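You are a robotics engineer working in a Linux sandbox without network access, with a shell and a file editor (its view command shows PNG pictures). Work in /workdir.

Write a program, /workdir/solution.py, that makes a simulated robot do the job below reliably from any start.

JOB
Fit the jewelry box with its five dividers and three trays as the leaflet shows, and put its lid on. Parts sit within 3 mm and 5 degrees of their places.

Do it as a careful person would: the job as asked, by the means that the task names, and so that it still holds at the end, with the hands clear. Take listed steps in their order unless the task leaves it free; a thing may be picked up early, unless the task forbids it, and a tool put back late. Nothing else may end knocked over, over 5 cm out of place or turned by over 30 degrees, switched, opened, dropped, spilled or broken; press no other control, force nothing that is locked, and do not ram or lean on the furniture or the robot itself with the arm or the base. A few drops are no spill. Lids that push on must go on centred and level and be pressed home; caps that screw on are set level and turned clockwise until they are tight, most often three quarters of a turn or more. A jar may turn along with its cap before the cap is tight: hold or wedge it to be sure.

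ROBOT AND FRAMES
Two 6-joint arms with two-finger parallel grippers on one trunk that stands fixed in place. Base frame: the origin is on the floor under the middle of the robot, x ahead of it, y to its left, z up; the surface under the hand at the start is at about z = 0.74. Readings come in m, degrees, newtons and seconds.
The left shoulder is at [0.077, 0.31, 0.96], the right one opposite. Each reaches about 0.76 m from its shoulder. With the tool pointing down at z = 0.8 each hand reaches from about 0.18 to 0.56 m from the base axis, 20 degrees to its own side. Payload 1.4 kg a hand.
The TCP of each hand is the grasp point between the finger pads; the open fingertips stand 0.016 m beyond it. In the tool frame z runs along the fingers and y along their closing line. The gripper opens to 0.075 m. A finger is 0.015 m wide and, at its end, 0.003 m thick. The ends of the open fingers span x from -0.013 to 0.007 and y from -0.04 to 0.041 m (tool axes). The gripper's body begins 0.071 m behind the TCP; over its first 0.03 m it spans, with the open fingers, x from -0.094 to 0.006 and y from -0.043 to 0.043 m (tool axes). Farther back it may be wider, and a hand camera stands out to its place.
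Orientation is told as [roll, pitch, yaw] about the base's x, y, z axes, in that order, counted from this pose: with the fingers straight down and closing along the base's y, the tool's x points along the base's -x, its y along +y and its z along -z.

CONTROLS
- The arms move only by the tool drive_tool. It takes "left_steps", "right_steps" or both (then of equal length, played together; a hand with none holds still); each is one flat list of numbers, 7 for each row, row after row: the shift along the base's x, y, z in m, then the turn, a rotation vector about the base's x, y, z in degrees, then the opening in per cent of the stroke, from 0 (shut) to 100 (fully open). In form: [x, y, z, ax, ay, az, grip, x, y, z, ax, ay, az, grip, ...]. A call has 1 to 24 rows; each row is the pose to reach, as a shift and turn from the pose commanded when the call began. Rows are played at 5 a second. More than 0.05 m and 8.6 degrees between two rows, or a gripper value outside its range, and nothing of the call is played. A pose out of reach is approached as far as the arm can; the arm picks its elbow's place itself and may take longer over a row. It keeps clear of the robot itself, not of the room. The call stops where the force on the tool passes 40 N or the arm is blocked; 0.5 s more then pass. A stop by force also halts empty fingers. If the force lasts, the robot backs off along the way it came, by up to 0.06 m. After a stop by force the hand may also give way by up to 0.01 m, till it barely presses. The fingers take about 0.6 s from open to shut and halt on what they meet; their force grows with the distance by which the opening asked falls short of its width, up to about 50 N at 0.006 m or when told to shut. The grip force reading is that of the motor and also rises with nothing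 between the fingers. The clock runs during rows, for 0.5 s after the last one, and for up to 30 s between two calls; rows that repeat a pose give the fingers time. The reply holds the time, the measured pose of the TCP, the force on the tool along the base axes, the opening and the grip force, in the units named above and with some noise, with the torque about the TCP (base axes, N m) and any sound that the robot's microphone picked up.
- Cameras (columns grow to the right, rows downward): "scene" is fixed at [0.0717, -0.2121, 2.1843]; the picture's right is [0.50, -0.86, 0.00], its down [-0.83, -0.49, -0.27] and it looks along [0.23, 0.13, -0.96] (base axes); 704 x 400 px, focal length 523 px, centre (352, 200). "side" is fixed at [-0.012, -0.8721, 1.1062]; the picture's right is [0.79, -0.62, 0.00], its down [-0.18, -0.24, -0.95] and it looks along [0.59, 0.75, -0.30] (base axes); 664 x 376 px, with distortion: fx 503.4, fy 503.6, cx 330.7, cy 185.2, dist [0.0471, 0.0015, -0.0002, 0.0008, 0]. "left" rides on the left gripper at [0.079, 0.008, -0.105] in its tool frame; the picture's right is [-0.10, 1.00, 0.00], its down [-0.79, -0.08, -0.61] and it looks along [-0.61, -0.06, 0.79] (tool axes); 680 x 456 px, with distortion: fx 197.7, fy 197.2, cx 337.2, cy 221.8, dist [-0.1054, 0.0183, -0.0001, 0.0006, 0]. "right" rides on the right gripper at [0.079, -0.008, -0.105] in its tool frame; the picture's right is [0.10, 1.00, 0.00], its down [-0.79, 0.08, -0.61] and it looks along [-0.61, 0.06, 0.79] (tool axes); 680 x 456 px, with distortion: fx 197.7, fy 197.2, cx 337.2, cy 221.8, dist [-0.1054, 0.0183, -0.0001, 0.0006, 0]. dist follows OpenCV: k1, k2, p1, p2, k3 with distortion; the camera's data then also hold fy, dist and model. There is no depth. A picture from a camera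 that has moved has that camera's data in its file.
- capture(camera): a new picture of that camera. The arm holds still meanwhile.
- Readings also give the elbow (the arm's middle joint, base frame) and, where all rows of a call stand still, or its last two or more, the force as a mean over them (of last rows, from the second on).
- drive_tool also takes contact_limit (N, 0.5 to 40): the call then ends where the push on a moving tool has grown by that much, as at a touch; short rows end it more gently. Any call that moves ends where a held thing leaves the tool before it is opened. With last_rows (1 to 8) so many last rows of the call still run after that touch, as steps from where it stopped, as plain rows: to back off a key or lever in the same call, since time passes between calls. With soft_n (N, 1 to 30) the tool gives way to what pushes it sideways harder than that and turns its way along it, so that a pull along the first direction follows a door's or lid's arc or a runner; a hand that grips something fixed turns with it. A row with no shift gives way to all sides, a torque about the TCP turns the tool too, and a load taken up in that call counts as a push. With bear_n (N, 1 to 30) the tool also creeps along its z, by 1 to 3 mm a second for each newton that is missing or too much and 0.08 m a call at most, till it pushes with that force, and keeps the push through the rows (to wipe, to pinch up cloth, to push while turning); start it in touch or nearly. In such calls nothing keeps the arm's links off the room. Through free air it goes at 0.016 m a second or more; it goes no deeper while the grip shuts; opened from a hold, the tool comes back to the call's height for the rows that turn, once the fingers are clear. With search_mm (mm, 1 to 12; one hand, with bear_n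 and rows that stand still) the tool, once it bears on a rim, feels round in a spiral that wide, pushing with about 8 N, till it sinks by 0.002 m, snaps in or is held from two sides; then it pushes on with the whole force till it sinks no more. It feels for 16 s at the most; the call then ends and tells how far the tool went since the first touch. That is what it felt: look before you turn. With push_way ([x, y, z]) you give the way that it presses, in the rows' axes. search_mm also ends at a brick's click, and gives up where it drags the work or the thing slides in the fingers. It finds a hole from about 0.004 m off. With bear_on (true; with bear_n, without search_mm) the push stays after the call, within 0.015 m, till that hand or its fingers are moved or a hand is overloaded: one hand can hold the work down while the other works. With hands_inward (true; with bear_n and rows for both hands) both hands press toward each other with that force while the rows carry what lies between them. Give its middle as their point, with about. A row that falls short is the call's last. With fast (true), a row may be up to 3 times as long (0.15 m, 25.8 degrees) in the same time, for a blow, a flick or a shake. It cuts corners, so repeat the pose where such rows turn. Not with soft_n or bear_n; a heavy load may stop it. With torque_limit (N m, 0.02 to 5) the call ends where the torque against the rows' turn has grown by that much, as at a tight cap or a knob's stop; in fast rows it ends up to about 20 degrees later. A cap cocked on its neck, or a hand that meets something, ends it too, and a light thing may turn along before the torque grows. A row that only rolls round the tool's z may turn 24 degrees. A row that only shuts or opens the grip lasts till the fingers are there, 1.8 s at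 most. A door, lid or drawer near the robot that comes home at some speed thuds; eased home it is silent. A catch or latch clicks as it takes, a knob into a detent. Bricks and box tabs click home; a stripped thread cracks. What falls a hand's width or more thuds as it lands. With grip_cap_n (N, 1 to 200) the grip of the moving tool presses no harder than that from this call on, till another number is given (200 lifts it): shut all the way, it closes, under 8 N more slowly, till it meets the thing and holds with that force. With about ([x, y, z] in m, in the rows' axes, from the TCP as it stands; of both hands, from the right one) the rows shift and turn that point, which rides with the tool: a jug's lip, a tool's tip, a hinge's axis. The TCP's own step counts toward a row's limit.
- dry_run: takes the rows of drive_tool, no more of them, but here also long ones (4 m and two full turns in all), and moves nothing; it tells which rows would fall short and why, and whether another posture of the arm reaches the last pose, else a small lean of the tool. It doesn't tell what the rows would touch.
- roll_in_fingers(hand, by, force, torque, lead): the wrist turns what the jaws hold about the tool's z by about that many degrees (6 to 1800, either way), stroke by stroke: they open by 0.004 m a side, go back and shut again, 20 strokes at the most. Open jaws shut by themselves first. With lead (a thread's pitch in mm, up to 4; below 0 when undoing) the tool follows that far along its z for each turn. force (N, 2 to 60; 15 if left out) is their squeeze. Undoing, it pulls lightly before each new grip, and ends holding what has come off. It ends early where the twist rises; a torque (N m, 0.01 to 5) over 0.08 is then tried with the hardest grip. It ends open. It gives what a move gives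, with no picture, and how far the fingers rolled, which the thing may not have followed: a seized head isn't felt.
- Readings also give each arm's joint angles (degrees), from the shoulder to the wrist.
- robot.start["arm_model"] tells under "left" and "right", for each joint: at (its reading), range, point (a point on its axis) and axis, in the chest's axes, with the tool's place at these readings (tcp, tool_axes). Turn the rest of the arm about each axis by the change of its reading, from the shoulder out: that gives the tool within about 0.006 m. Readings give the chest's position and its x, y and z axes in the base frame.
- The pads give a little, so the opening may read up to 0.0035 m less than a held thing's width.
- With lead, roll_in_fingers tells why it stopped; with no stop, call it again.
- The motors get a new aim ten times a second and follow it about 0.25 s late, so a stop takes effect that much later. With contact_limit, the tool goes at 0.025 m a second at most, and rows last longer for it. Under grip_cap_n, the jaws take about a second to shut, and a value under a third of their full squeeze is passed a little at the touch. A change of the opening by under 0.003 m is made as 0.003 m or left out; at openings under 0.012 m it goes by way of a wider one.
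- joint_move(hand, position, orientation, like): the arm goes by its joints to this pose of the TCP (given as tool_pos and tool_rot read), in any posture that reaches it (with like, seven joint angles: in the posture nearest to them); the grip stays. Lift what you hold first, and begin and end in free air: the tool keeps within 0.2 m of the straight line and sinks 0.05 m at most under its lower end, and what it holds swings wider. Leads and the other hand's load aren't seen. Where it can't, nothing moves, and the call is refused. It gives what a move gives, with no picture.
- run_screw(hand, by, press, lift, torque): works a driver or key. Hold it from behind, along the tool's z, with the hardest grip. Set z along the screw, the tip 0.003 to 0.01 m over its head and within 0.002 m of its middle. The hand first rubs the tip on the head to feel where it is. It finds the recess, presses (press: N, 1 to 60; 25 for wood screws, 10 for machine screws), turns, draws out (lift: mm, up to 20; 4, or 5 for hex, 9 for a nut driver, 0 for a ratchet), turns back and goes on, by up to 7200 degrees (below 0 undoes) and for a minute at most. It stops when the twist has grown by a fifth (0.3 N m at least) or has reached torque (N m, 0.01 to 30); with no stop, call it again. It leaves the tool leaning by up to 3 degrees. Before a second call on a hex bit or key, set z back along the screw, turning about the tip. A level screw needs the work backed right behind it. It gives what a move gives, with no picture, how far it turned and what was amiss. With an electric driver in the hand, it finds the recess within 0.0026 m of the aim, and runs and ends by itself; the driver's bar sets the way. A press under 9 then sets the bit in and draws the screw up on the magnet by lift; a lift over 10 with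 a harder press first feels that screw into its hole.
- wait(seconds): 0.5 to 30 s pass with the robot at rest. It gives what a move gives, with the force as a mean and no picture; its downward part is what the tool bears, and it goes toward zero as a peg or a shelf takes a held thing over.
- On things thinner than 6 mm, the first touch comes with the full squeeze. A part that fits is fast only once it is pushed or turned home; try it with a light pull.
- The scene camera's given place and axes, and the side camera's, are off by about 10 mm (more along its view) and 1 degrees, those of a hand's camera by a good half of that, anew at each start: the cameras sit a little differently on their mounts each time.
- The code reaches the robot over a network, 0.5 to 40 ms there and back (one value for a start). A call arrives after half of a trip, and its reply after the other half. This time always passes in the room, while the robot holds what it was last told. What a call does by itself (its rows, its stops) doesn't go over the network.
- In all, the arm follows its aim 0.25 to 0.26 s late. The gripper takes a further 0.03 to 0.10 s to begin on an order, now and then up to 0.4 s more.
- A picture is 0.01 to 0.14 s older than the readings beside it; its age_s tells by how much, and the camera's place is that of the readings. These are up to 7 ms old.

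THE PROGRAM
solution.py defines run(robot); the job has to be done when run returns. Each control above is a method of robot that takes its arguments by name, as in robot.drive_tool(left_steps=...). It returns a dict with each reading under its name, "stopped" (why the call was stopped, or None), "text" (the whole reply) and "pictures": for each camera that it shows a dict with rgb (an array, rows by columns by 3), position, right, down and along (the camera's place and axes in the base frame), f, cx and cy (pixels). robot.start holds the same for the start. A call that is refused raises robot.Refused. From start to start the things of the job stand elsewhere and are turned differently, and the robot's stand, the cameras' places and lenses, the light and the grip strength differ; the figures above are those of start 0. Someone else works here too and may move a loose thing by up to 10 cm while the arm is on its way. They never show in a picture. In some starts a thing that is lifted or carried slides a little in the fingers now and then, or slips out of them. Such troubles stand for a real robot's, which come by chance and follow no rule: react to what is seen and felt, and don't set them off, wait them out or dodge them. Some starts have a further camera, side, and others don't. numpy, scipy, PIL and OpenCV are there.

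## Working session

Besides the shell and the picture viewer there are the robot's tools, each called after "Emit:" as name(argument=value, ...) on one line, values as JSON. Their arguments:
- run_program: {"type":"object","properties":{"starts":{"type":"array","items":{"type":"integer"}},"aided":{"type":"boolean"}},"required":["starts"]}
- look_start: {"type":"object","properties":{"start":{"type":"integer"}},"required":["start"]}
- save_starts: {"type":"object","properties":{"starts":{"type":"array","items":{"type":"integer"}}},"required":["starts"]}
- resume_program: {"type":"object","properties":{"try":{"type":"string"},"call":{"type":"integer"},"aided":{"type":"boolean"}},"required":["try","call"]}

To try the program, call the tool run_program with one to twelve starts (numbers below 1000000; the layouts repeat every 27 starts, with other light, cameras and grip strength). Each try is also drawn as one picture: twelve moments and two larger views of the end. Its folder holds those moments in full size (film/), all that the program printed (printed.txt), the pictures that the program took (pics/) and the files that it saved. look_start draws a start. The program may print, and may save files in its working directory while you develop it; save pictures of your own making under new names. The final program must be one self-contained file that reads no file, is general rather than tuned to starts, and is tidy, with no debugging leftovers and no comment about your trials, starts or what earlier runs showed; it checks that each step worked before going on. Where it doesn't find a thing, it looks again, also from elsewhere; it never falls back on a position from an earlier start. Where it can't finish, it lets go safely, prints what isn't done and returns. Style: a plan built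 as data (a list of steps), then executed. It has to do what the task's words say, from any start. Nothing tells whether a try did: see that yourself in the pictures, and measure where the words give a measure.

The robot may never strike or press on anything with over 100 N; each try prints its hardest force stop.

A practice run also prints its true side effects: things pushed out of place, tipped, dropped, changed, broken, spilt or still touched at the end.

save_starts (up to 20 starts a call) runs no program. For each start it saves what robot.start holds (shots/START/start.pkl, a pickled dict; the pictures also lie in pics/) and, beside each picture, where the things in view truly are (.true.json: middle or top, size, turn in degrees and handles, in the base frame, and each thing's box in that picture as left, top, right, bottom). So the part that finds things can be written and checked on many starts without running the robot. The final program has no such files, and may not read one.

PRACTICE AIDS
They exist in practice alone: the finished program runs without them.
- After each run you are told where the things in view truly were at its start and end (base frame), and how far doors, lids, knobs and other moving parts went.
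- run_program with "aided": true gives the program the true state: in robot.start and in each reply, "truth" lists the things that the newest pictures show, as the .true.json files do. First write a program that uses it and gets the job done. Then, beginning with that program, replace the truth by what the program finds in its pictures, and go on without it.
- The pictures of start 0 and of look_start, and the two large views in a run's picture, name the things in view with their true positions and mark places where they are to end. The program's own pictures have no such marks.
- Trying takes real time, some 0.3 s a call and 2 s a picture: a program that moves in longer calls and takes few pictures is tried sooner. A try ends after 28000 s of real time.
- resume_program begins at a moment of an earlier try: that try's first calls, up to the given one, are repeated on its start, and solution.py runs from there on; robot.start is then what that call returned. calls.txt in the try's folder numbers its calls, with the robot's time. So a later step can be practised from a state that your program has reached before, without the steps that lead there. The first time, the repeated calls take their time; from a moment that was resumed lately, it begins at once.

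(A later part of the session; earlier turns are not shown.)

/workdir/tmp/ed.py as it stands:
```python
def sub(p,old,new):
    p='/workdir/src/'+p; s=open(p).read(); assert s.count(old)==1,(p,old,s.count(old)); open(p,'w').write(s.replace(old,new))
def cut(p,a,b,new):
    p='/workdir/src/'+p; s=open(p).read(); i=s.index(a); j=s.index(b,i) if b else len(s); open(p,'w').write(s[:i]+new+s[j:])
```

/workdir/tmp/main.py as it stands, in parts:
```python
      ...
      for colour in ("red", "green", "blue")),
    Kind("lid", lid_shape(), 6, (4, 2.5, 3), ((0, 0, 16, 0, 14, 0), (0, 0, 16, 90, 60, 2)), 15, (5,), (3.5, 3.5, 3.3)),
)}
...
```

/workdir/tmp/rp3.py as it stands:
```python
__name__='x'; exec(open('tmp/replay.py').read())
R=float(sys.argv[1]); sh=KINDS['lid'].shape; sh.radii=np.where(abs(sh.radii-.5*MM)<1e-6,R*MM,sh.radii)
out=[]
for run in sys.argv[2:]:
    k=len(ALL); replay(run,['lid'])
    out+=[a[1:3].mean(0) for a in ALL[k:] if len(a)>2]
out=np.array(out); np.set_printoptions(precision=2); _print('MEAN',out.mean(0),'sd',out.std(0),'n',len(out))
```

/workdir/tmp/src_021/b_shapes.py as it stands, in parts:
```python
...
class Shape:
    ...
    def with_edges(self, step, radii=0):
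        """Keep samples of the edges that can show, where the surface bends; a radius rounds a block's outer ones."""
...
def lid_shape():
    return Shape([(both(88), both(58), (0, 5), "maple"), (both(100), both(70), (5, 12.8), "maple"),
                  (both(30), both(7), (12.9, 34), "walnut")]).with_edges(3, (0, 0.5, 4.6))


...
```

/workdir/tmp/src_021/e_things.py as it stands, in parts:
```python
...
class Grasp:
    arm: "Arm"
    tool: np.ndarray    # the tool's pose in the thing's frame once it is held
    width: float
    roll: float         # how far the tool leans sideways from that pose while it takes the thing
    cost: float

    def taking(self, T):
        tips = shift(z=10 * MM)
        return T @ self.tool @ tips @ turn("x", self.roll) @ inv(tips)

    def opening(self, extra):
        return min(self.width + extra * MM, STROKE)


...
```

```bash
cd /workdir; git status 2>/dev/null | head -1; mv src/f_arm.py src/e_arm.py; mv src/e_things.py src/f_things.py; sed -i 's/    arm: "Arm"/    arm: Arm/' src/f_things.py; python build.py; RUNS=$(ls runs | grep -E '^02[12]' | tr '\n' ' '); (python tmp/rp3.py 0.5 $RUNS > tmp/r0.txt 2>&1 &); python tmp/rp3.py 1.1 $RUNS > tmp/r1.txt 2>&1; sleep 5; cat tmp/r0.txt; tail -n1 tmp/r1.txt
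```

```text
1705 lines
021_start1 807 lid right 8 mean [ 0.8 -0.   0.6] max [1.5 0.7 1.3] last [ 0.4 -0.1  1.3] 
021_start1 890 lid right 9 mean [1.2 0.1 0.1] max [2.  1.  0.7] last [-0.5 -0.3  0.2] 
021_start10 892 lid right 9 mean [ 0.5 -0.1  0.5] max [1.  0.9 0.9] last [ 0.1 -0.8  0.7] 
021_start13 732 lid right 15 mean [-0.  -0.1  0.9] max [1.2 1.7 1.9] last [ 0.6 -0.3  1.1] 
021_start15 759 lid right 6 mean [0.5 0.7 0.4] max [1.  1.2 0.6] last [-0.   0.4  0.4] 
021_start25 744 lid right 9 mean [0.3 0.6 0.4] max [0.8 1.6 0.9] last [-0.1 -0.1  0.8] 
021_start4 747 lid right 9 mean [ 0.4 -0.3  0.1] max [1.2 0.7 0.5] last [-0.4 -0.6  0.4] 
021_start5 817 lid right 8 mean [-0.  -0.5  0.9] max [0.5 0.8 1.3] last [-0.5 -0.7  1.3]  T894
021_start5 900 lid right 6 mean [ 0.5 -0.1  0.4] max [1.  0.3 0.6] last [ 0.3 -0.3  0.5] 
021_start8 731 lid right 9 mean [ 0.3 -0.4  0.8] max [1.3 1.1 1.2] last [ 0.7 -0.1  0.8] 
022_start57 761 lid right 6 mean [ 1.5  1.3 -0.2] max [2.5 1.7 0.8] last [-0.4  1.1  0.6] 
022_start60 783 lid right 9 mean [0.8 0.4 0.3] max [1.7 1.3 0.7] last [ 0.6 -0.   0.6] 
022_start66 865 lid right 6 mean [ 0.7 -0.1  0.6] max [1.3 0.8 1.2] last [0.9 0.5 0.5] 
022_start68 745 lid right 9 mean [1.3 0.3 0.3] max [2.3 0.8 0.9] last [0.4 0.8 0.6] 
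022_start70 736 lid right 12 mean [-1.   1.2  2.2] max [2.  2.7 3.7] last [-0.2  1.4  1.5] 
022_start72 756 lid right 2 mean [1.4 0.2 0.3] max [1.9 1.2 1.1] last [ 1.9  1.2 -0.6] 
022_start72 777 lid right 13 mean [-0.4 -0.4  2. ] max [1.5 1.3 2.6] last [-0.2  0.7  1.2] 
022_start72 909 lid right 9 mean [ 0.6 -0.1  0.1] max [1.2 0.5 0.6] last [ 0.4 -0.2  0.6] 
022_start73 744 lid right 6 mean [1.4 0.6 0.2] max [2.4 1.7 0.6] last [ 0.7 -0.1  0.6] 
022_start74 762 lid right 6 mean [-0.4 -0.1  0.8] max [1.4 0.7 1.2] last [0.1 0.3 0.5] 
022_start75 757 lid right 6 mean [ 0.4 -0.1  0.2] max [0.9 0.5 0.6] last [-0.5 -0.4  0.6] 
022_start77 738 lid right 6 mean [-0.   0.5  0.9] max [0.6 1.  1.2] last [-0.6  0.4  0.7] 
022_start78 739 lid right 9 mean [0.4 0.4 0.3] max [1.4 1.1 0.6] last [-0.4 -0.5  0.6] 
022_start80 800 lid right 6 mean [0.6 0.5 0.5] max [1.8 1.3 1.3] last [0.1 0.  0.5] 
MEAN [0.68 0.32 0.37] sd [0.74 0.65 0.54] n 23
MEAN [0.05 0.02 0.76] sd [0.68 0.74 0.4 ] n 23
```

```bash
cd /workdir; python - <<'E'
exec(open('/workdir/tmp/ed.py').read())
sub('b_shapes.py','with_edges(3, (0, 0.5, 4.6))','with_edges(3, (0, 1, 4.6))')
sub('f_things.py','(3.5, 3.5, 3.3)','(3.5, 3.5, 3.6)')
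E
cat tmp/x_meet.py tmp/t_meet.py; grep -h -o -i "[^;]*itself[^;]*" runs/*/say.txt runs/*/printed.txt 2>/dev/null | cut -c1-260 | sort | uniq -c | sort -rn | head
```

```text
import re
def run(robot):
    global TAP
    TAP = Tap(robot); w = Worker(TAP); out = []
    rng = np.random.default_rng(1)
    L, R = w.arms
    w.park(L); w.park(R)
    p = R.sweep(flat(0.42, -0.15, 0.9, 0) @ DOWN); R.play(p + p[-1:])
    while len(out) < 700:
        P = flat(rng.uniform(.15, .36), rng.uniform(-.55, .15), rng.uniform(.765, .98), rng.uniform(-180, 180)) @ turn('y', -rng.uniform(0, 35)) @ DOWN
        q, m = joints_for('right', P)
        if m < 3: continue
        q0 = joints_for('right', R.aim)[0]
        rows = [[*between(R.aim, tool_at('right', q0 + (q - q0) * t)) / np.repeat([1, DEG], 3), 100] for t in (.25, .5, .75, 1)]
        try: r = TAP.dry_run(right_steps=[float(v) for v in np.ravel(rows)])
        except robot.Refused as e: print('ref', e); continue
        out.append((P, r['text']))
    pickle.dump(out, open('meet.pkl', 'wb')); print(len(out)); print({k: v for k, v in r.items()}); print(set(o[1][:40] for o in out))
from dev import *
import re,collections
O=pickle.load(open('runs/012_start11/meet.pkl','rb')); res=[]; ok=[]
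for h,A,Ps,text in O:
    b='left' if h=='right' else 'right'
    m=re.search(r'short: row ([\d, ]+) \(row (\d+): ([^;]+);',text)
    g=[ball_gap(arm_balls(h,A),arm_balls(b,P)) for P in Ps]
    if not m: ok.append(min(g)); continue
    k=int(m.group(2))-1
    why=m.group(3)
    if 'other arm' in why and k>0:
        a,c=arm_balls(h,A),arm_balls(b,Ps[k]); D=np.linalg.norm(a[:,None,:3]-c[:,:3],axis=2)-a[:,None,3]-c[:,3]
        res.append((round(g[k]*1000),h,tuple(int(x) for x in np.unravel_index(D.argmin(),D.shape))))
    else: print(why,k,b,(Ps[k][:3,3]*1000).round(),joints_for(b,Ps[k])[0].round(),'gap %.0f'%(g[k]*1000),[int(x) for x in m.group(1).split(',')][:8])
print(sorted(res)); print(np.sort(np.array(ok)*1000).round())
```

```bash
cd /workdir; ls; wc -l src/*.py
```

```text
build.py
pics
runs
shots
solution.py
src
start0
tmp
  136 src/a_geometry.py
  146 src/b_shapes.py
  281 src/c_vision.py
   96 src/d_spot.py
  160 src/e_arm.py
   80 src/f_things.py
  348 src/g_cell.py
  458 src/h_work.py
  127 src/z_dev.py
 1832 total
```

```bash
cd /workdir; cat src/a_geometry.py src/b_shapes.py
```

```text
"""Fit a jewelry box with its dividers and trays and put its lid on.

The scene camera finds the things roughly. Their edges in the hand cameras then
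give their poses, which one Kalman filter keeps together with the errors of both
hands. Lengths are in metres, except in the tables of shapes and grips (mm).
"""
import functools
import itertools
from dataclasses import dataclass, replace

import cv2
import numpy as np
from scipy.spatial.transform import Rotation

MM, DEG = 1e-3, np.pi / 180
TABLE = 0.74
SIDE = {"left": 1, "right": -1}
UP = np.array([0, 0, 1.0])


# ---------------------------------------------------------------- geometry

def rot(vector):
    return Rotation.from_rotvec(vector).as_matrix()


def pose(p=(0, 0, 0), R=np.eye(3)):
    T = np.eye(4)
    T[:3, :3], T[:3, 3] = R, p
    return T


def shift(x=0.0, y=0.0, z=0.0):
    return pose((x, y, z))


def turn(axis, degrees):
    i, j = {"x": (1, 2), "y": (2, 0), "z": (0, 1)}[axis]
    T = np.eye(4)
    T[i, i] = T[j, j] = np.cos(degrees * DEG)
    T[j, i] = np.sin(degrees * DEG)
    T[i, j] = -T[j, i]
    return T


def flat(x, y, z, yaw):
    return shift(x, y, z) @ turn("z", yaw)


def yaw_of(T):
    return np.arctan2(T[1, 0], T[0, 0]) / DEG


def inv(T):
    return pose(-T[:3, :3].T @ T[:3, 3], T[:3, :3].T)


def apply(T, points):
    return points @ T[:3, :3].T + T[:3, 3]


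def as_pose(step):
    return pose(step[:3], rot(step[3:]))


def as_step(T):
    return np.r_[T[:3, 3], Rotation.from_matrix(T[:3, :3]).as_rotvec()]


def between(A, B):
    """Shift and rotation vector from pose A to pose B, in the axes that both are given in."""
    return as_step(pose(B[:3, 3] - A[:3, 3], B[:3, :3] @ A[:3, :3].T))


def moved(T, step):
    return pose(T[:3, 3] + step[:3], rot(step[3:]) @ T[:3, :3])


def carry_over(X):
    """The matrix that turns a small step about the axes of the pose X into one about the axes that X is given in."""
    R = X[:3, :3]
    return np.block([[R, np.cross(X[:3, 3], R.T).T], [0 * R, R]])


def spread(*values):
    """Standard deviations of a pose from three values in mm and three in degrees."""
    return np.array(values) * np.repeat([MM, DEG], 3)


def unit(vectors):
    return vectors / (np.linalg.norm(vectors, axis=-1, keepdims=True) + 1e-12)


DOWN = turn("y", 180)


# ---------------------------------------------------------------- kinematics

UPPER_ARM, FOREARM, WRIST = 0.264, np.array([-0.06, 0, 0.245]), 0.074
TOOL = np.array([0.044, 0, 0.1663])
JOINT_RANGE = np.array([[-145, -85, 5, -85, 5, -115], [170, 115, 172, 85, 175, 115]])


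def joints_for(hand, T):
    """Joint angles for a tool pose, and the margin (degrees) to the nearest limit of reach."""
    side = SIDE[hand]
    wrist = T[:3, 3] - T[:3, :3] @ TOOL - [0.06, 0.3 * side, 0.96]
    azimuth = np.arctan2(wrist[1], wrist[0])
    R = turn("z", -azimuth / DEG)[:3, :3] @ T[:3, :3]
    pitch = np.arctan2(R[0, 2], R[2, 2]) % (2 * np.pi)
    out = np.hypot(*wrist[:2]) - 0.02 - WRIST * np.sin(pitch)
    up = wrist[2] - WRIST * np.cos(pitch)
    fore = np.linalg.norm(FOREARM)
    cosine = (out ** 2 + up ** 2 - UPPER_ARM ** 2 - fore ** 2) / (2 * UPPER_ARM * fore)
    bend = np.arccos(np.clip(cosine, -1, 1))
    shoulder = np.arctan2(out, up) - np.arctan2(fore * np.sin(bend), UPPER_ARM + fore * np.cos(bend))
    elbow = bend + np.arctan2(-FOREARM[0], FOREARM[2])
    q = np.array([-side * azimuth, shoulder, elbow, pitch - shoulder - elbow,
                  np.pi / 2 + side * np.arcsin(np.clip(R[1, 2], -1, 1)),
                  -side * np.arctan2(R[1, 0], R[1, 1])]) / DEG
    return q, min((q - JOINT_RANGE[0]).min(), (JOINT_RANGE[1] - q).min(), (0.985 - cosine) * 120)


def tool_at(hand, q):
    side = SIDE[hand]
    T = shift(0.06, 0.3 * side, 0.96) @ turn("z", -side * q[0]) @ shift(x=0.02)
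    T = T @ turn("y", q[1]) @ shift(z=UPPER_ARM) @ turn("y", q[2]) @ pose(FOREARM)
    T = T @ turn("y", q[3]) @ shift(z=WRIST)
    return T @ turn("x", -side * (q[4] - 90)) @ turn("z", -side * q[5]) @ pose(TOOL)


def within_limits(hand, T):
    """The pose T, or one near it that keeps all joints inside their ranges."""
    return tool_at(hand, joints_for(hand, T)[0].clip(JOINT_RANGE[0] + 0.5, JOINT_RANGE[1] - 0.5))


# ---------------------------------------------------------------- shapes

# Colour of upward and of upright faces against the table: lightness, warmth, greenness (logarithms).
PAINTS = {
    "table": ((0, 0, 0), (0, 0, 0)),
    "board": ((-0.25, -0.55, 0), (-1.0, -0.4, 0)),
    "walnut": ((-1.0, 1.1, -0.25), (-2.2, 1.2, -0.3)),
    "bottom": ((-1.9, 1.1, -0.25), (-2.2, 1.2, -0.3)),
    "maple": ((0.95, 0.3, -0.05), (-0.2, 0.5, -0.05)),
    "cherry": ((0.0, 1.7, -0.2), (-1.3, 1.9, -0.3)),
    "red": ((-1.5, 2.0, -1.2), (-1.3, 1.9, -0.3)),
    "green": ((-1.3, -0.35, 0.8), (-1.3, 1.9, -0.3)),
    "blue": ((-1.2, -1.9, -0.5), (-1.3, 1.9, -0.3)),
    "robot": ((-2.5, 0, 0), (-2.5, 0, 0)),
}
PAINT = {name: index for index, name in enumerate(PAINTS)}
COLOURS = np.array(list(PAINTS.values()), float)


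class Shape:
    """A union of blocks, each given as (x range, y range, z range, paint)."""

    def __init__(self, blocks):
        corners = np.sort([block[:3] for block in blocks], axis=2) * MM
        self.lo, self.hi = corners[..., 0], corners[..., 1]
        self.paint = np.array([PAINT[block[3]] for block in blocks])
        self.bounds = np.array([self.lo.min(0), self.hi.max(0)])
        self.corners = np.array(list(itertools.product(*self.bounds.T)))

    def depth(self, points):
        """How deep each point lies in each block (negative outside)."""
        return np.minimum(points[..., None, :] - self.lo, self.hi - points[..., None, :]).min(-1)

    def outline(self, step):
        """Points on the blocks' edges and the axis along which each edge runs."""
        found = []
        for lo, hi in zip(self.lo, self.hi):
            for axis in range(3):
                count = max(1, round((hi[axis] - lo[axis]) / step))
                ranges = list(zip(lo, hi))
                ranges[axis] = lo[axis] + (np.arange(count) + 0.5) / count * (hi[axis] - lo[axis])
                found += [(*point, axis) for point in itertools.product(*ranges)]
        found = np.array(found)
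        return found[:, :3], found[:, 3].astype(int)

    def with_edges(self, step, radii=0):
        """Keep samples of the edges that can show, where the surface bends; a radius rounds a block's outer ones."""
        points, axes = self.outline(step * MM)
        u, v = np.eye(3)[(axes + 1) % 3], np.eye(3)[(axes + 2) % 3]
        quarters = np.array([a * u + b * v for a in (-1, 1) for b in (-1, 1)])
        filled = (self.depth(points + 1e-5 * quarters) > 0).any(-1)
        outward = -(quarters * filled[..., None]).sum(0) * (filled.sum(0) == 1)[:, None]
        bends = filled.sum(0) % 2 == 1
        self.points, self.along, self.outward = points[bends], np.eye(3)[axes[bends]], outward[bends]
        self.radii = np.broadcast_to(radii, len(self.lo))[self.depth(self.points).argmax(1)] * MM
        return self

    def rounded(self, which, across):
        """Where edge samples seem to lie for an eye that sees them with the given ways across."""
        parts = self.outward[which] * across
        total, contour = parts.sum(1), abs(parts.sum(1)) > abs(parts).max(1)
        inset = self.radii[which] * np.where(contour, total - np.sign(total), 0.3 * total)
        return self.points[which] - inset[:, None] * across

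    def cast(self, T, eye, rays):
        """Range, paint and uprightness of the face that each ray meets first."""
        origin, way = apply(inv(T), eye), (rays @ T[:3, :3])[:, None] + 1e-12
        a, b = (self.lo - origin) / way, (self.hi - origin) / way
        entry = np.minimum(a, b)
        near, far = entry.max(2), np.maximum(a, b).min(2)
        near = np.where((near < far) & (near > 0), near, np.inf)
        each, block = np.arange(len(rays)), near.argmin(1)
        return near[each, block], self.paint[block], abs(T[2, entry[each, block].argmax(1)]) < 0.7


def both(half):
    return -half, half


def spans(half, gaps, width):
    """The stretches from -half to half that the gaps leave."""
    ends = [-half] + [gap + side * width / 2 for gap in gaps for side in (-1, 1)] + [half]
    return list(zip(ends[::2], ends[1::2]))


SHORT_GROOVES, LONG_GROOVES = (-45, 0, 45), (-20.5, 20.5)
BOX_FLOOR, BOX_RIM, DIVIDER_HEIGHT, TRAY_HEIGHT = 8, 62, 27.6, 18
SLOT = 7.1


def box_shape():
    wall = (BOX_FLOOR, BOX_RIM)
    blocks = [(both(100), both(70), (0, BOX_FLOOR), "bottom")]
    for s in (-1, 1):
        blocks += [((92.1 * s, 100 * s), both(70), wall, "walnut"), (both(92.1), (62.1 * s, 70 * s), wall, "walnut")]
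        blocks += [(x, (59.1 * s, 62.1 * s), wall, "walnut") for x in spans(89.1, SHORT_GROOVES, SLOT)]
        blocks += [((89.1 * s, 92.1 * s), y, wall, "walnut") for y in spans(62.1, LONG_GROOVES, SLOT)]
    return Shape(blocks).with_edges(3, 0.4)


def divider_shape(length, slots, back, teeth):
    blocks = [(both(length / 2), both(3), back, "maple")]
    return Shape(blocks + [(x, both(3), teeth, "maple") for x in spans(length / 2, slots, SLOT)]).with_edges(2, 0.4)


def tray_shape(lining):
    wall = (3.3, TRAY_HEIGHT)
    blocks = [(both(29), both(58), (0, 3.3), lining), (both(25), both(3), wall, "cherry")]
    for s in (-1, 1):
        blocks += [((25 * s, 29 * s), both(58), wall, "cherry"), (both(25), (54 * s, 58 * s), wall, "cherry")]
    return Shape(blocks).with_edges(2, 0.6)


def lid_shape():
    return Shape([(both(88), both(58), (0, 5), "maple"), (both(100), both(70), (5, 12.8), "maple"),
                  (both(30), both(7), (12.9, 34), "walnut")]).with_edges(3, (0, 1, 4.6))


BOARD = Shape([(both(140), both(160), (0, 9), "board")])


def gripper_shape(width, with_camera=True):
    """A close hull of the fingers, the gripper's body and its camera, in the tool frame."""
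    blocks = [((-95, 8), both(47), (-101, -59), "robot"), ((-80, -8), both(40), (-280, -101), "robot")]
    blocks += [((-8, 102), both(24), (-150, -92), "robot")] * with_camera
    for s in (-1, 1):
        inner = s * width / MM / 2
        for back, thick, z in ((-9, 3.5, (10, 16.5)), (-18, 5.3, (0, 10)), (-30, 7.7, (-13, 0)),
                               (-46, 16, (-33, -13)), (-65, 26, (-59, -33))):
            blocks.append(((back, 6), (inner, inner + s * thick), z, "robot"))
    return Shape(blocks)


@functools.cache
def gripper_points(width):
    return gripper_shape(width).outline(12 * MM)[0]


# A finger's outline as its camera sees it: corners (y from the pad's face) and the way out of the finger.
FINGER_OUTLINE = (
    ([(5.3, 2.2, 15.9), (5.6, 3.3, 11.3), (5.8, 7.5, -13), (6, 15.8, -33), (5.8, 24.3, -53)], (0, 1, 0)),
    ([(0, 0.2, 14.4), (-6.2, 0.2, 13.7), (-18, 0.2, 0.3), (-32, 1.1, -15.6), (-43, 1.5, -30)], (-1, 0, 1)),
    ([(4.5, 0.2, 15.8), (4.5, 1.2, 15.6)], (0.3, 0, 1)),
)
```

```bash
cd /workdir; cat src/c_vision.py src/d_spot.py
```

```text
# ---------------------------------------------------------------- what is known

class Frame:
    """A pose, given in that of a parent frame or in the base frame."""

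    def __init__(self, local=np.eye(4), parent=None):
        self.local, self.parent = local, parent

    @property
    def T(self):
        return self.parent.T @ self.local if self.parent else self.local

    def chain(self):
        return [self] + (self.parent.chain() if self.parent else [])


class Belief:
    """The joint uncertainty of frames, each about its own axes."""

    def __init__(self):
        self.slots, self.P = {}, np.zeros((0, 0))

    def reset(self, frame, sigma):
        if frame not in self.slots:
            self.slots[frame] = slice(len(self.P), len(self.P) + 6)
            self.P = np.pad(self.P, (0, 6))
        self.P[self.slots[frame]] = self.P[:, self.slots[frame]] = 0
        self.loosen(frame, sigma)

    def put(self, frame, T, parent, sigma):
        frame.local, frame.parent = inv(parent.T) @ T if parent else T, parent
        self.reset(frame, sigma)

    def loosen(self, frame, sigma, about=None):
        """Add doubt about the frame's own axes, or about those of another pose."""
        root = np.diag(sigma) if about is None else carry_over(inv(frame.T) @ about) * sigma
        self.P[self.slots[frame], self.slots[frame]] += root @ root.T

    def lever(self, frame, seen_from):
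        """How the errors of all frames move one frame as seen from another."""
        A = np.zeros((6, len(self.P)))
        for sign, chain in ((1, frame.chain()), (-1, seen_from.chain())):
            for link in filter(self.slots.get, chain):
                A[:, self.slots[link]] += sign * carry_over(inv(frame.T) @ link.T)
        return A

    def doubt(self, frame, seen_from):
        A = self.lever(frame, seen_from)
        return A @ self.P @ A.T + np.diag(spread(0.2, 0.2, 0.2, 0.15, 0.15, 0.15) ** 2)

    def learn(self, frame, seen_from, seen, information):
        """Take in the best estimate of one frame's pose in another, and the information behind it."""
        A, S = self.lever(frame, seen_from), self.doubt(frame, seen_from)
        own, before = A @ self.P @ A.T + 1e-12 * np.eye(6), inv(seen_from.T) @ frame.T
        goal = before @ as_pose(own @ np.linalg.solve(S, as_step(inv(before) @ seen)))
        for _ in range(3):
            rest = as_step(inv(frame.T) @ seen_from.T @ goal)
            change = self.P @ A.T @ np.linalg.solve(own, rest)
            for link, slot in self.slots.items():
                link.local = link.local @ as_pose(change[slot])
        self.P -= self.P @ A.T @ np.linalg.solve(information @ S + np.eye(6), information) @ A @ self.P
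        self.P = (self.P + self.P.T) / 2


# ---------------------------------------------------------------- pictures

FEATURES = np.array([[1 / 3, 1 / 3, 1 / 3], [1, 0, -1], [-0.5, 1, -0.5]], np.float32)
FEATURE_WEIGHTS = np.array([1, 1.3, 1.3], np.float32)
DARK = 0.004
HIGHLIGHTS = 0.35   # how much the cameras compress bright tones
RANDOM = np.random.default_rng(0)


def sample(image, pixels, mode=cv2.INTER_LINEAR):
    pixels = np.ascontiguousarray(pixels, np.float32)
    return cv2.remap(image, pixels, None, mode, borderMode=cv2.BORDER_REPLICATE)


class View:
    """A picture with its lens, the frame of its camera and the pixels that no gripper covers."""

    def __init__(self, picture, camera):
        self.camera, self.height, self.width = camera, *picture["rgb"].shape[:2]
        self.focal = np.array([picture["f"], picture.get("fy", picture["f"])])
        self.centre = np.array([picture["cx"], picture["cy"]]) - 0.5
        self.dist = picture.get("dist", np.zeros(5))
        light = (picture["rgb"].astype(np.float32) / 255) ** 2.2
        self.features = np.log(cv2.GaussianBlur(light, (0, 0), 0.6) + DARK) @ FEATURES.T
        self.light = cv2.GaussianBlur(light / (1 - HIGHLIGHTS * light), (0, 0), 0.6)
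        self.free = np.zeros((self.height, self.width), np.uint8)
        self.free[4:-4, 4:-4] = 1
        smooth = cv2.GaussianBlur(self.features * FEATURE_WEIGHTS, (0, 0), 1.0)
        slopes = np.dstack([cv2.Sobel(smooth, cv2.CV_32F, *d) / 8 for d in ((1, 0), (0, 1))])
        self.slopes = slopes / (np.linalg.norm(slopes, axis=2, keepdims=True) + 0.08)

    def pixels(self, points):
        """Where points of the camera's frame show."""
        depth = np.maximum(points[..., 2], 1e-3)
        x, y = points[..., 0] / depth, points[..., 1] / depth
        k1, k2, p1, p2, k3 = self.dist
        r = np.minimum(x * x + y * y, 9)
        gain = 1 + r * (k1 + r * (k2 + r * k3))
        bent = [x * gain + 2 * p1 * x * y + p2 * (r + 2 * x * x), y * gain + p1 * (r + 2 * y * y) + 2 * p2 * x * y]
        return np.stack(bent, -1) * self.focal + self.centre

    def shows(self, pixels):
        column, row = np.moveaxis(np.clip(np.rint(pixels), 0, [self.width - 1, self.height - 1]).astype(int), -1, 0)
        return self.free[row, column] > 0

    def cover(self, shape, M):
        """Mark the pixels behind a shape whose pose in the camera's frame is M."""
        mask = np.zeros_like(self.free)
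        for lo, hi in zip(shape.lo, shape.hi):
            points = apply(M, np.array(list(itertools.product(*np.linspace(lo, hi, 4).T))))
            pixels = self.pixels(points[points[:, 2] > 0.01])
            if len(pixels) > 2:
                cv2.fillConvexPoly(mask, cv2.convexHull(np.rint(pixels).astype(np.int32)), 1)
        self.free[cv2.dilate(mask, np.ones((5, 5))) > 0] = 0

    def motion(self, M, points):
        """The pixels of a body's points, and how they move with the six freedoms of its pose M."""
        pixels = self.pixels(apply(M, points))
        slide = np.stack([self.pixels(apply(M, points + 1e-5 * axis)) - pixels for axis in np.eye(3)], -1) / 1e-5
        return pixels, np.concatenate([slide, np.cross(points[:, None], slide)], -1)


@dataclass
class Edges:
    """Edge samples of a body, with the step of colour that is expected along each one's way across."""
    points: np.ndarray
    along: np.ndarray
    across: np.ndarray
    contrast: np.ndarray
    plainness: np.ndarray   # how surely each one shows; faint ones vanish in shadows

    def pick(self, which):
        return Edges(*(part[which] for part in vars(self).values()))

    def project(self, view, M):
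        pixels, motion = view.motion(M, self.points)
        along, across = (np.einsum("nij,nj->ni", motion[..., :3], way) for way in (self.along, self.across))
        normals = unit(along[:, ::-1] * [-1, 1])
        return pixels, normals * np.sign((normals * across).sum(1))[:, None], motion


def visible_edges(view, camera, shape, T, bodies):
    """The edges of a shape that stand clear in a view of the bodies, a list of (shape, pose), from a camera pose."""
    eye, points = camera[:3, 3], apply(T, shape.points)
    sight = unit(points - eye)
    keep = view.shows(view.pixels(apply(inv(camera), points))) & (sight @ camera[:3, 2] > 0.35)
    keep &= abs((sight * (shape.along @ T[:3, :3].T)).sum(1)) < 0.96
    keep = np.flatnonzero(keep)
    sight, distance = sight[keep], np.linalg.norm(points[keep] - eye, axis=1)
    across = unit(np.cross(sight, shape.along[keep] @ T[:3, :3].T))
    rays = (sight + np.multiply.outer([-2.2, -0.02, 0.02, 2.2], across) / view.focal[0]).reshape(-1, 3)
    reach = np.where(rays[:, 2] < -1e-3, (TABLE - 1e-3 - eye[2]) / np.minimum(rays[:, 2], -1e-3), np.inf)
    paint, upright = np.zeros((2, len(rays)), int)
    for body, pose_of_body in bodies:
        hit = body.cast(pose_of_body, eye, rays)
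        nearer = hit[0] < reach
        reach[nearer], paint[nearer], upright[nearer] = (part[nearer] for part in hit)
    reach, paint, colour = reach.reshape(4, -1), paint.reshape(4, -1), COLOURS[paint, upright].reshape(4, -1, 3)
    contrast = (colour[2] - colour[1]) * FEATURE_WEIGHTS
    clear = (abs(reach[1:3].min(0) - distance) < 1.5 * MM) & (paint != PAINT["robot"]).all(0)
    clear &= np.linalg.norm(contrast, axis=1) > 0.5
    clear &= np.linalg.norm(colour[[0, 3]] - colour[[1, 2]], axis=2).max(0) < 0.5
    overhead = points[keep] + np.multiply.outer([0.008, 0.02, 0.032], UP)[:, None]
    for body, pose_of_body in bodies:
        if body is not shape:   # a crease shows by the light from above, so not under a roof
            clear &= (paint[1] != paint[2]) | (body.depth(apply(inv(pose_of_body), overhead)).max((0, 2)) < -2 * MM)
    across = across @ T[:3, :3]
    plainness = np.minimum((contrast ** 2).sum(1) / 4, 1)
    return Edges(shape.rounded(keep, across), shape.along[keep], across, unit(contrast), plainness).pick(clear)


def guesses(view, edges, M, doubt, count=4):
    """A few unlike poses around M at which the picture's slopes agree with the edges."""
    edges = edges.pick(RANDOM.permutation(len(edges.points))[:130])
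    pixels, normals, motion = edges.project(view, M)
    pattern = (normals[:, :, None] * edges.contrast[:, None]).reshape(-1, 6).astype(np.float32)
    root = np.linalg.cholesky(doubt)
    motion = motion.reshape(-1, 6) @ root
    sizes, ways = np.linalg.svd(motion / len(pixels) ** 0.5, full_matrices=False)[1:]
    slopes = (view.slopes * view.free[..., None]).reshape(-1, 6)
    trials = RANDOM.normal(0, 1.3, (int(np.clip(60 * np.prod(np.maximum(sizes / 1.3, 1)), 200, 12000)), 6))
    for blur in (2.5, 1.5, 0.8, 0):
        spots = np.rint(pixels + (trials @ ways @ motion.T).reshape(len(trials), -1, 2)).astype(int)
        index = spots[..., 1].clip(0, view.height - 1) * view.width + spots[..., 0].clip(0, view.width - 1)
        scores = np.einsum("tnc,nc->t", slopes[index], pattern) / len(pixels) - 0.004 * (trials ** 2).sum(1)
        best, trials = [], trials[np.argsort(-scores)]
        while len(trials) and len(best) < (24 if blur else count):
            best.append(trials[0])
            trials = trials[np.linalg.norm((trials - trials[0]) * sizes, axis=1) > 2.5]
        noise = RANDOM.normal(0, 1, (60, len(best), 6)) * np.minimum(0.6 * blur / (sizes + 1e-9), 0.7)
        trials = np.concatenate([best, (best + noise).reshape(-1, 6)])
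    return [M @ as_pose(root @ ways.T @ trial) for trial in best]


def edge_offsets(view, edges, pixels, normals, reach):
    """For each sample the distance along its normal to the likeliest edge, and a weight for it."""
    steps = np.arange(-reach - 1, reach + 1.1, 0.5)
    line = pixels[:, None] + steps[:, None] * normals[:, None]
    aside = (normals[:, ::-1] * [-0.8, 0.8])[:, None]
    light = sum(sample(view.light, line + k * aside, cv2.INTER_CUBIC) for k in (-1, 0, 1)).clip(0) / 3 + DARK
    mix = ((edges.contrast * FEATURE_WEIGHTS) @ FEATURES)[:, None]
    strength = ((np.log(light[:, 2:]) - np.log(light[:, :-2])) * mix).sum(2)[:, 1:-1]
    light = light ** 0.78    # a blurred step is most nearly even in this measure
    slope = ((light[:, 2:] - light[:, :-2]) / light.mean(1, keepdims=True) * mix).sum(2)
    before, here, after, steps = slope[:, :-2], slope[:, 1:-1], slope[:, 2:], steps[2:-2]
    peaks = (here >= before) & (here > after) & (strength > 0.06)
    score = peaks * np.sqrt(abs(strength)) * np.exp(-0.5 * (steps / (0.6 * reach)) ** 2)
    at = np.arange(len(pixels)), score.argmax(1)
    bend = np.minimum(before[at] - 2 * here[at] + after[at], -1e-9)
    offsets = steps[at[1]] + np.clip(0.25 * (before[at] - after[at]) / bend, -0.5, 0.5)
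    return offsets, peaks[at] * np.minimum(strength[at] / 0.25, 1) * view.shows(pixels)


def adjust(M, expected, doubt, rows, misses, weights):
    """One step of least squares on a pose; gives the pose and the information in the measurements."""
    information, prior = rows.T @ (rows * weights[:, None]), np.linalg.inv(doubt)
    pull = rows.T @ (weights * misses) - prior @ as_step(inv(expected) @ M)
    return M @ as_pose(np.linalg.solve(information + prior, pull)), information


@dataclass
class Fit:
    M: np.ndarray
    information: np.ndarray
    agreement: float
    surprise: float

    def merit(self):
        return self.agreement - 0.004 * self.surprise


def refine(view, edges, M, expected, doubt):
    for reach in (3.5, 3, 2.5, 2, 2, 1.5, 1.5):
        pixels, normals, motion = edges.project(view, M)
        offsets, weights = edge_offsets(view, edges, pixels, normals, reach)
        rows = np.einsum("ni,nij->nj", normals, motion)
        weights = weights / (1 + (offsets / (0.33 * reach)) ** 2) / max(1, len(offsets) / 100)
        M, information = adjust(M, expected, doubt, rows, offsets, weights)
    away = as_step(inv(expected) @ M)
    found = (weights > 0) & (abs(offsets) < 0.8)
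    # Glare can make dark wood lighter than its background; its hue stays.
    offsets, weights = edge_offsets(view, replace(edges, contrast=edges.contrast * [-1, 1, 1]), pixels, normals, 1.5)
    found |= (weights > 0.7) & (abs(offsets) < 0.8) & (abs(edges.contrast[:, 0]) < 0.7)
    shown = max(edges.plainness @ view.shows(pixels), 0.7 * edges.plainness.sum())
    return Fit(M, information, edges.plainness @ found / shown, away @ np.linalg.solve(doubt, away))


def fit_edges(view, edges, expected, doubt, around=None):
    """The best fit of edges to a view, sought in the whole range of doubt or closer around a pose."""
    starts = guesses(view, edges, expected, doubt) if around is None else [around] + guesses(view, edges, around, doubt / 9)
    return max((refine(view, edges, M, expected, doubt) for M in starts), key=Fit.merit)


def finger_edges(width):
    points, along, across = [], [], []
    for (corners, outward), side in itertools.product(FINGER_OUTLINE, (-1, 1)):
        corners = (np.array(corners) * MM + [0, width / 2, 0]) * [1, side, 1]
        for a, b in zip(corners, corners[1:]):
            count = max(1, int(np.linalg.norm(b - a) / (2.5 * MM)))
            points += [a + (b - a) * (k + 0.5) / count for k in range(count)]
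            along += [unit(b - a)] * count
            across += [np.multiply(outward, [1, side, 1])] * count
    return Edges(*map(np.array, (points, along, across, [(1.0, 0, 0)] * len(points))), np.ones(len(points)))


def camera_pose(picture):
    axes = np.array([picture["right"], picture["down"], picture["along"]], float).T
    return pose(picture["position"], Rotation.from_matrix(axes).as_matrix())


def camera_mount(picture, told, width):
    """The told pose of a hand's camera in its tool frame, corrected by where the open fingers show."""
    root = carry_over(told) * spread(5, 5, 5, 0.2, 0.2, 0.2)
    fit = fit_edges(View(picture, None), finger_edges(width), inv(told), root @ root.T)
    return inv(fit.M), fit.agreement


# ---------------------------------------------------------------- finding things from afar

CELL = 2.5 * MM
WORKSPACE = np.array([[0.17, -0.74], [0.86, 0.74]])

# How surfaces look from above against the table: least and greatest lightness, warmth and greenness.
LOOKS = {
    "dark wood": ((-4, 0.4, -0.6), (-0.4, 1.9, 0.05)),
    "pale wood": ((0.38, -0.15, -0.35), (2.2, 0.9, 0.2)),
    "red wood": ((-1.5, 0.6, -1.2), (0.8, 2.6, 0.5)),
    "red": ((-3, 1.0, -2.5), (-0.4, 3.5, -0.65)),
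    "green": ((-3, -1.0, 0.4), (-0.3, 0.6, 2.5)),
    "blue": ((-3, -3.5, -1.6), (-0.3, -1.05, -0.2)),
    "board": ((-1.5, -1.1, -0.2), (0.6, -0.26, 0.22)),
    "table": ((-1.5, -0.22, -0.2), (0.6, 0.2, 0.2)),
    "wood": ((-4, 0.35, -2.5), (1.5, 3.5, 0.5)),
}


def patch(length, width, x=0, y=0):
    return x, y, length, width


# Pattern of each kind of thing: (look, weight, patch, hole in the patch), and the height at which it is drawn.
PATTERNS = {
    "box": (0.035, [("dark wood", 0.5, patch(204, 144), patch(180, 120)), ("wood", 0.5, patch(180, 120), None),
                    ("dark wood", -0.9, patch(250, 190), patch(208, 148))]),
    "lid": (0.020, [("pale wood", 0.7, patch(196, 136), patch(80, 40)), ("dark wood", 0.3, patch(50, 12), None),
                    ("pale wood", -0.7, patch(230, 170), patch(208, 148)), ("pale wood", -0.3, patch(50, 12), None)]),
    "board": (0.009, [("board", 1, patch(280, 320), patch(230, 270)), ("table", -1, patch(280, 320), patch(230, 270)),
                      ("board", -1, patch(320, 360), patch(282, 322))]),
    **{colour: (0.014, [(colour, 0.4, patch(44, 44, 0, 28), None), (colour, 0.4, patch(44, 44, 0, -28), None),
                        ("red wood", 0.2, patch(60, 118), patch(50, 108)),
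                        (colour, -0.8, patch(84, 142), patch(62, 120))])
       for colour in ("red", "green", "blue")},
    **{kind: (0.034, [("pale wood", 1, patch(length, 6), None),
                      ("pale wood", -0.7, patch(length, 44), patch(length, 24)),
                      ("pale wood", -0.6, patch(length + 56, 8), patch(length + 8, 8))])
       for kind, length in (("long", 182), ("short", 122))},
}
ENOUGH = {"board": 0.2, "lid": 0.48, "long": 0.5, "short": 0.62}


def plan_view(view, height, region=WORKSPACE):
    """The picture's features laid onto a level plane, and where the picture shows that plane."""
    x, y = np.meshgrid(*(np.arange(a, b, CELL) for a, b in region.T), indexing="ij")
    points = apply(inv(view.camera.T), np.dstack([x, y, np.full_like(x, TABLE + height)]))
    pixels = view.pixels(points)
    return sample(view.features, pixels), view.shows(pixels) & (unit(points)[..., 2] > 0.35)


def table_colour(view):
    features, shown = plan_view(view, 0, np.array([[0.2, -0.55], [0.7, 0.55]]))
    return np.median(features[shown], axis=0)


def likeness(features, look):
    low, high = np.array(LOOKS[look], np.float32)
    return (np.minimum(features - low, high - features) / np.float32([0.5, 0.4, 0.25]) + 0.5).clip(0, 1).prod(-1)


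def stencil(area, hole, yaw, half):
    x, y = np.mgrid[-half:half + 1, -half:half + 1] * CELL / MM
    cos, sin = np.cos(yaw * DEG), np.sin(yaw * DEG)
    u, v = x * cos + y * sin, y * cos - x * sin

    def inside(cx, cy, length, width):
        return (np.minimum(length / 2 - abs(u - cx), width / 2 - abs(v - cy)) * MM / CELL + 0.5).clip(0, 1)
    mask = inside(*area) * (1 - inside(*hole) if hole else 1)
    return (mask / mask.sum()).astype(np.float32)


def spot(view, white, pattern, region=WORKSPACE, count=1):
    """The best matches of a pattern in a view: (score, level pose at the pattern's height)."""
    height, parts = pattern
    features, shown = plan_view(view, height, region)
    maps = {look: likeness(features - white, look) * shown.astype(np.float32) for look, *_ in parts}
    half = int(max(np.hypot(area[2], area[3]) for _, _, area, _ in parts) / 2 * MM / CELL) + 1
    yaws = np.arange(0, 180, 4.0)
    scores = np.array([sum(cv2.filter2D(maps[look], -1, sum(weight * stencil(area, hole, yaw, half)
                                                            for name, weight, area, hole in parts if name == look),
                                        borderType=cv2.BORDER_CONSTANT) for look in maps) for yaw in yaws])
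    found, best = [], scores.max(0)
    for _ in range(count):
        i, j = np.unravel_index(best.argmax(), best.shape)
        k = scores[:, i, j].argmax()
        a, b, c = scores[[k - 1, k, (k + 1) % len(yaws)], i, j]
        yaw = yaws[k] + 2 * (a - c) / min(a - 2 * b + c, -1e-9)
        found.append((b, flat(*(region[0] + np.array([i, j]) * CELL), TABLE + height, yaw)))
        taken = stencil(patch(2 * parts[0][2][2], 2 * max(parts[0][2][3], 24)), None, yaw, 2 * half)
        mark = np.zeros_like(best)
        mark[i, j] = 1
        best[cv2.filter2D(mark, -1, taken / taken.max(), borderType=cv2.BORDER_CONSTANT) > 0.5] = -1
    return found
```

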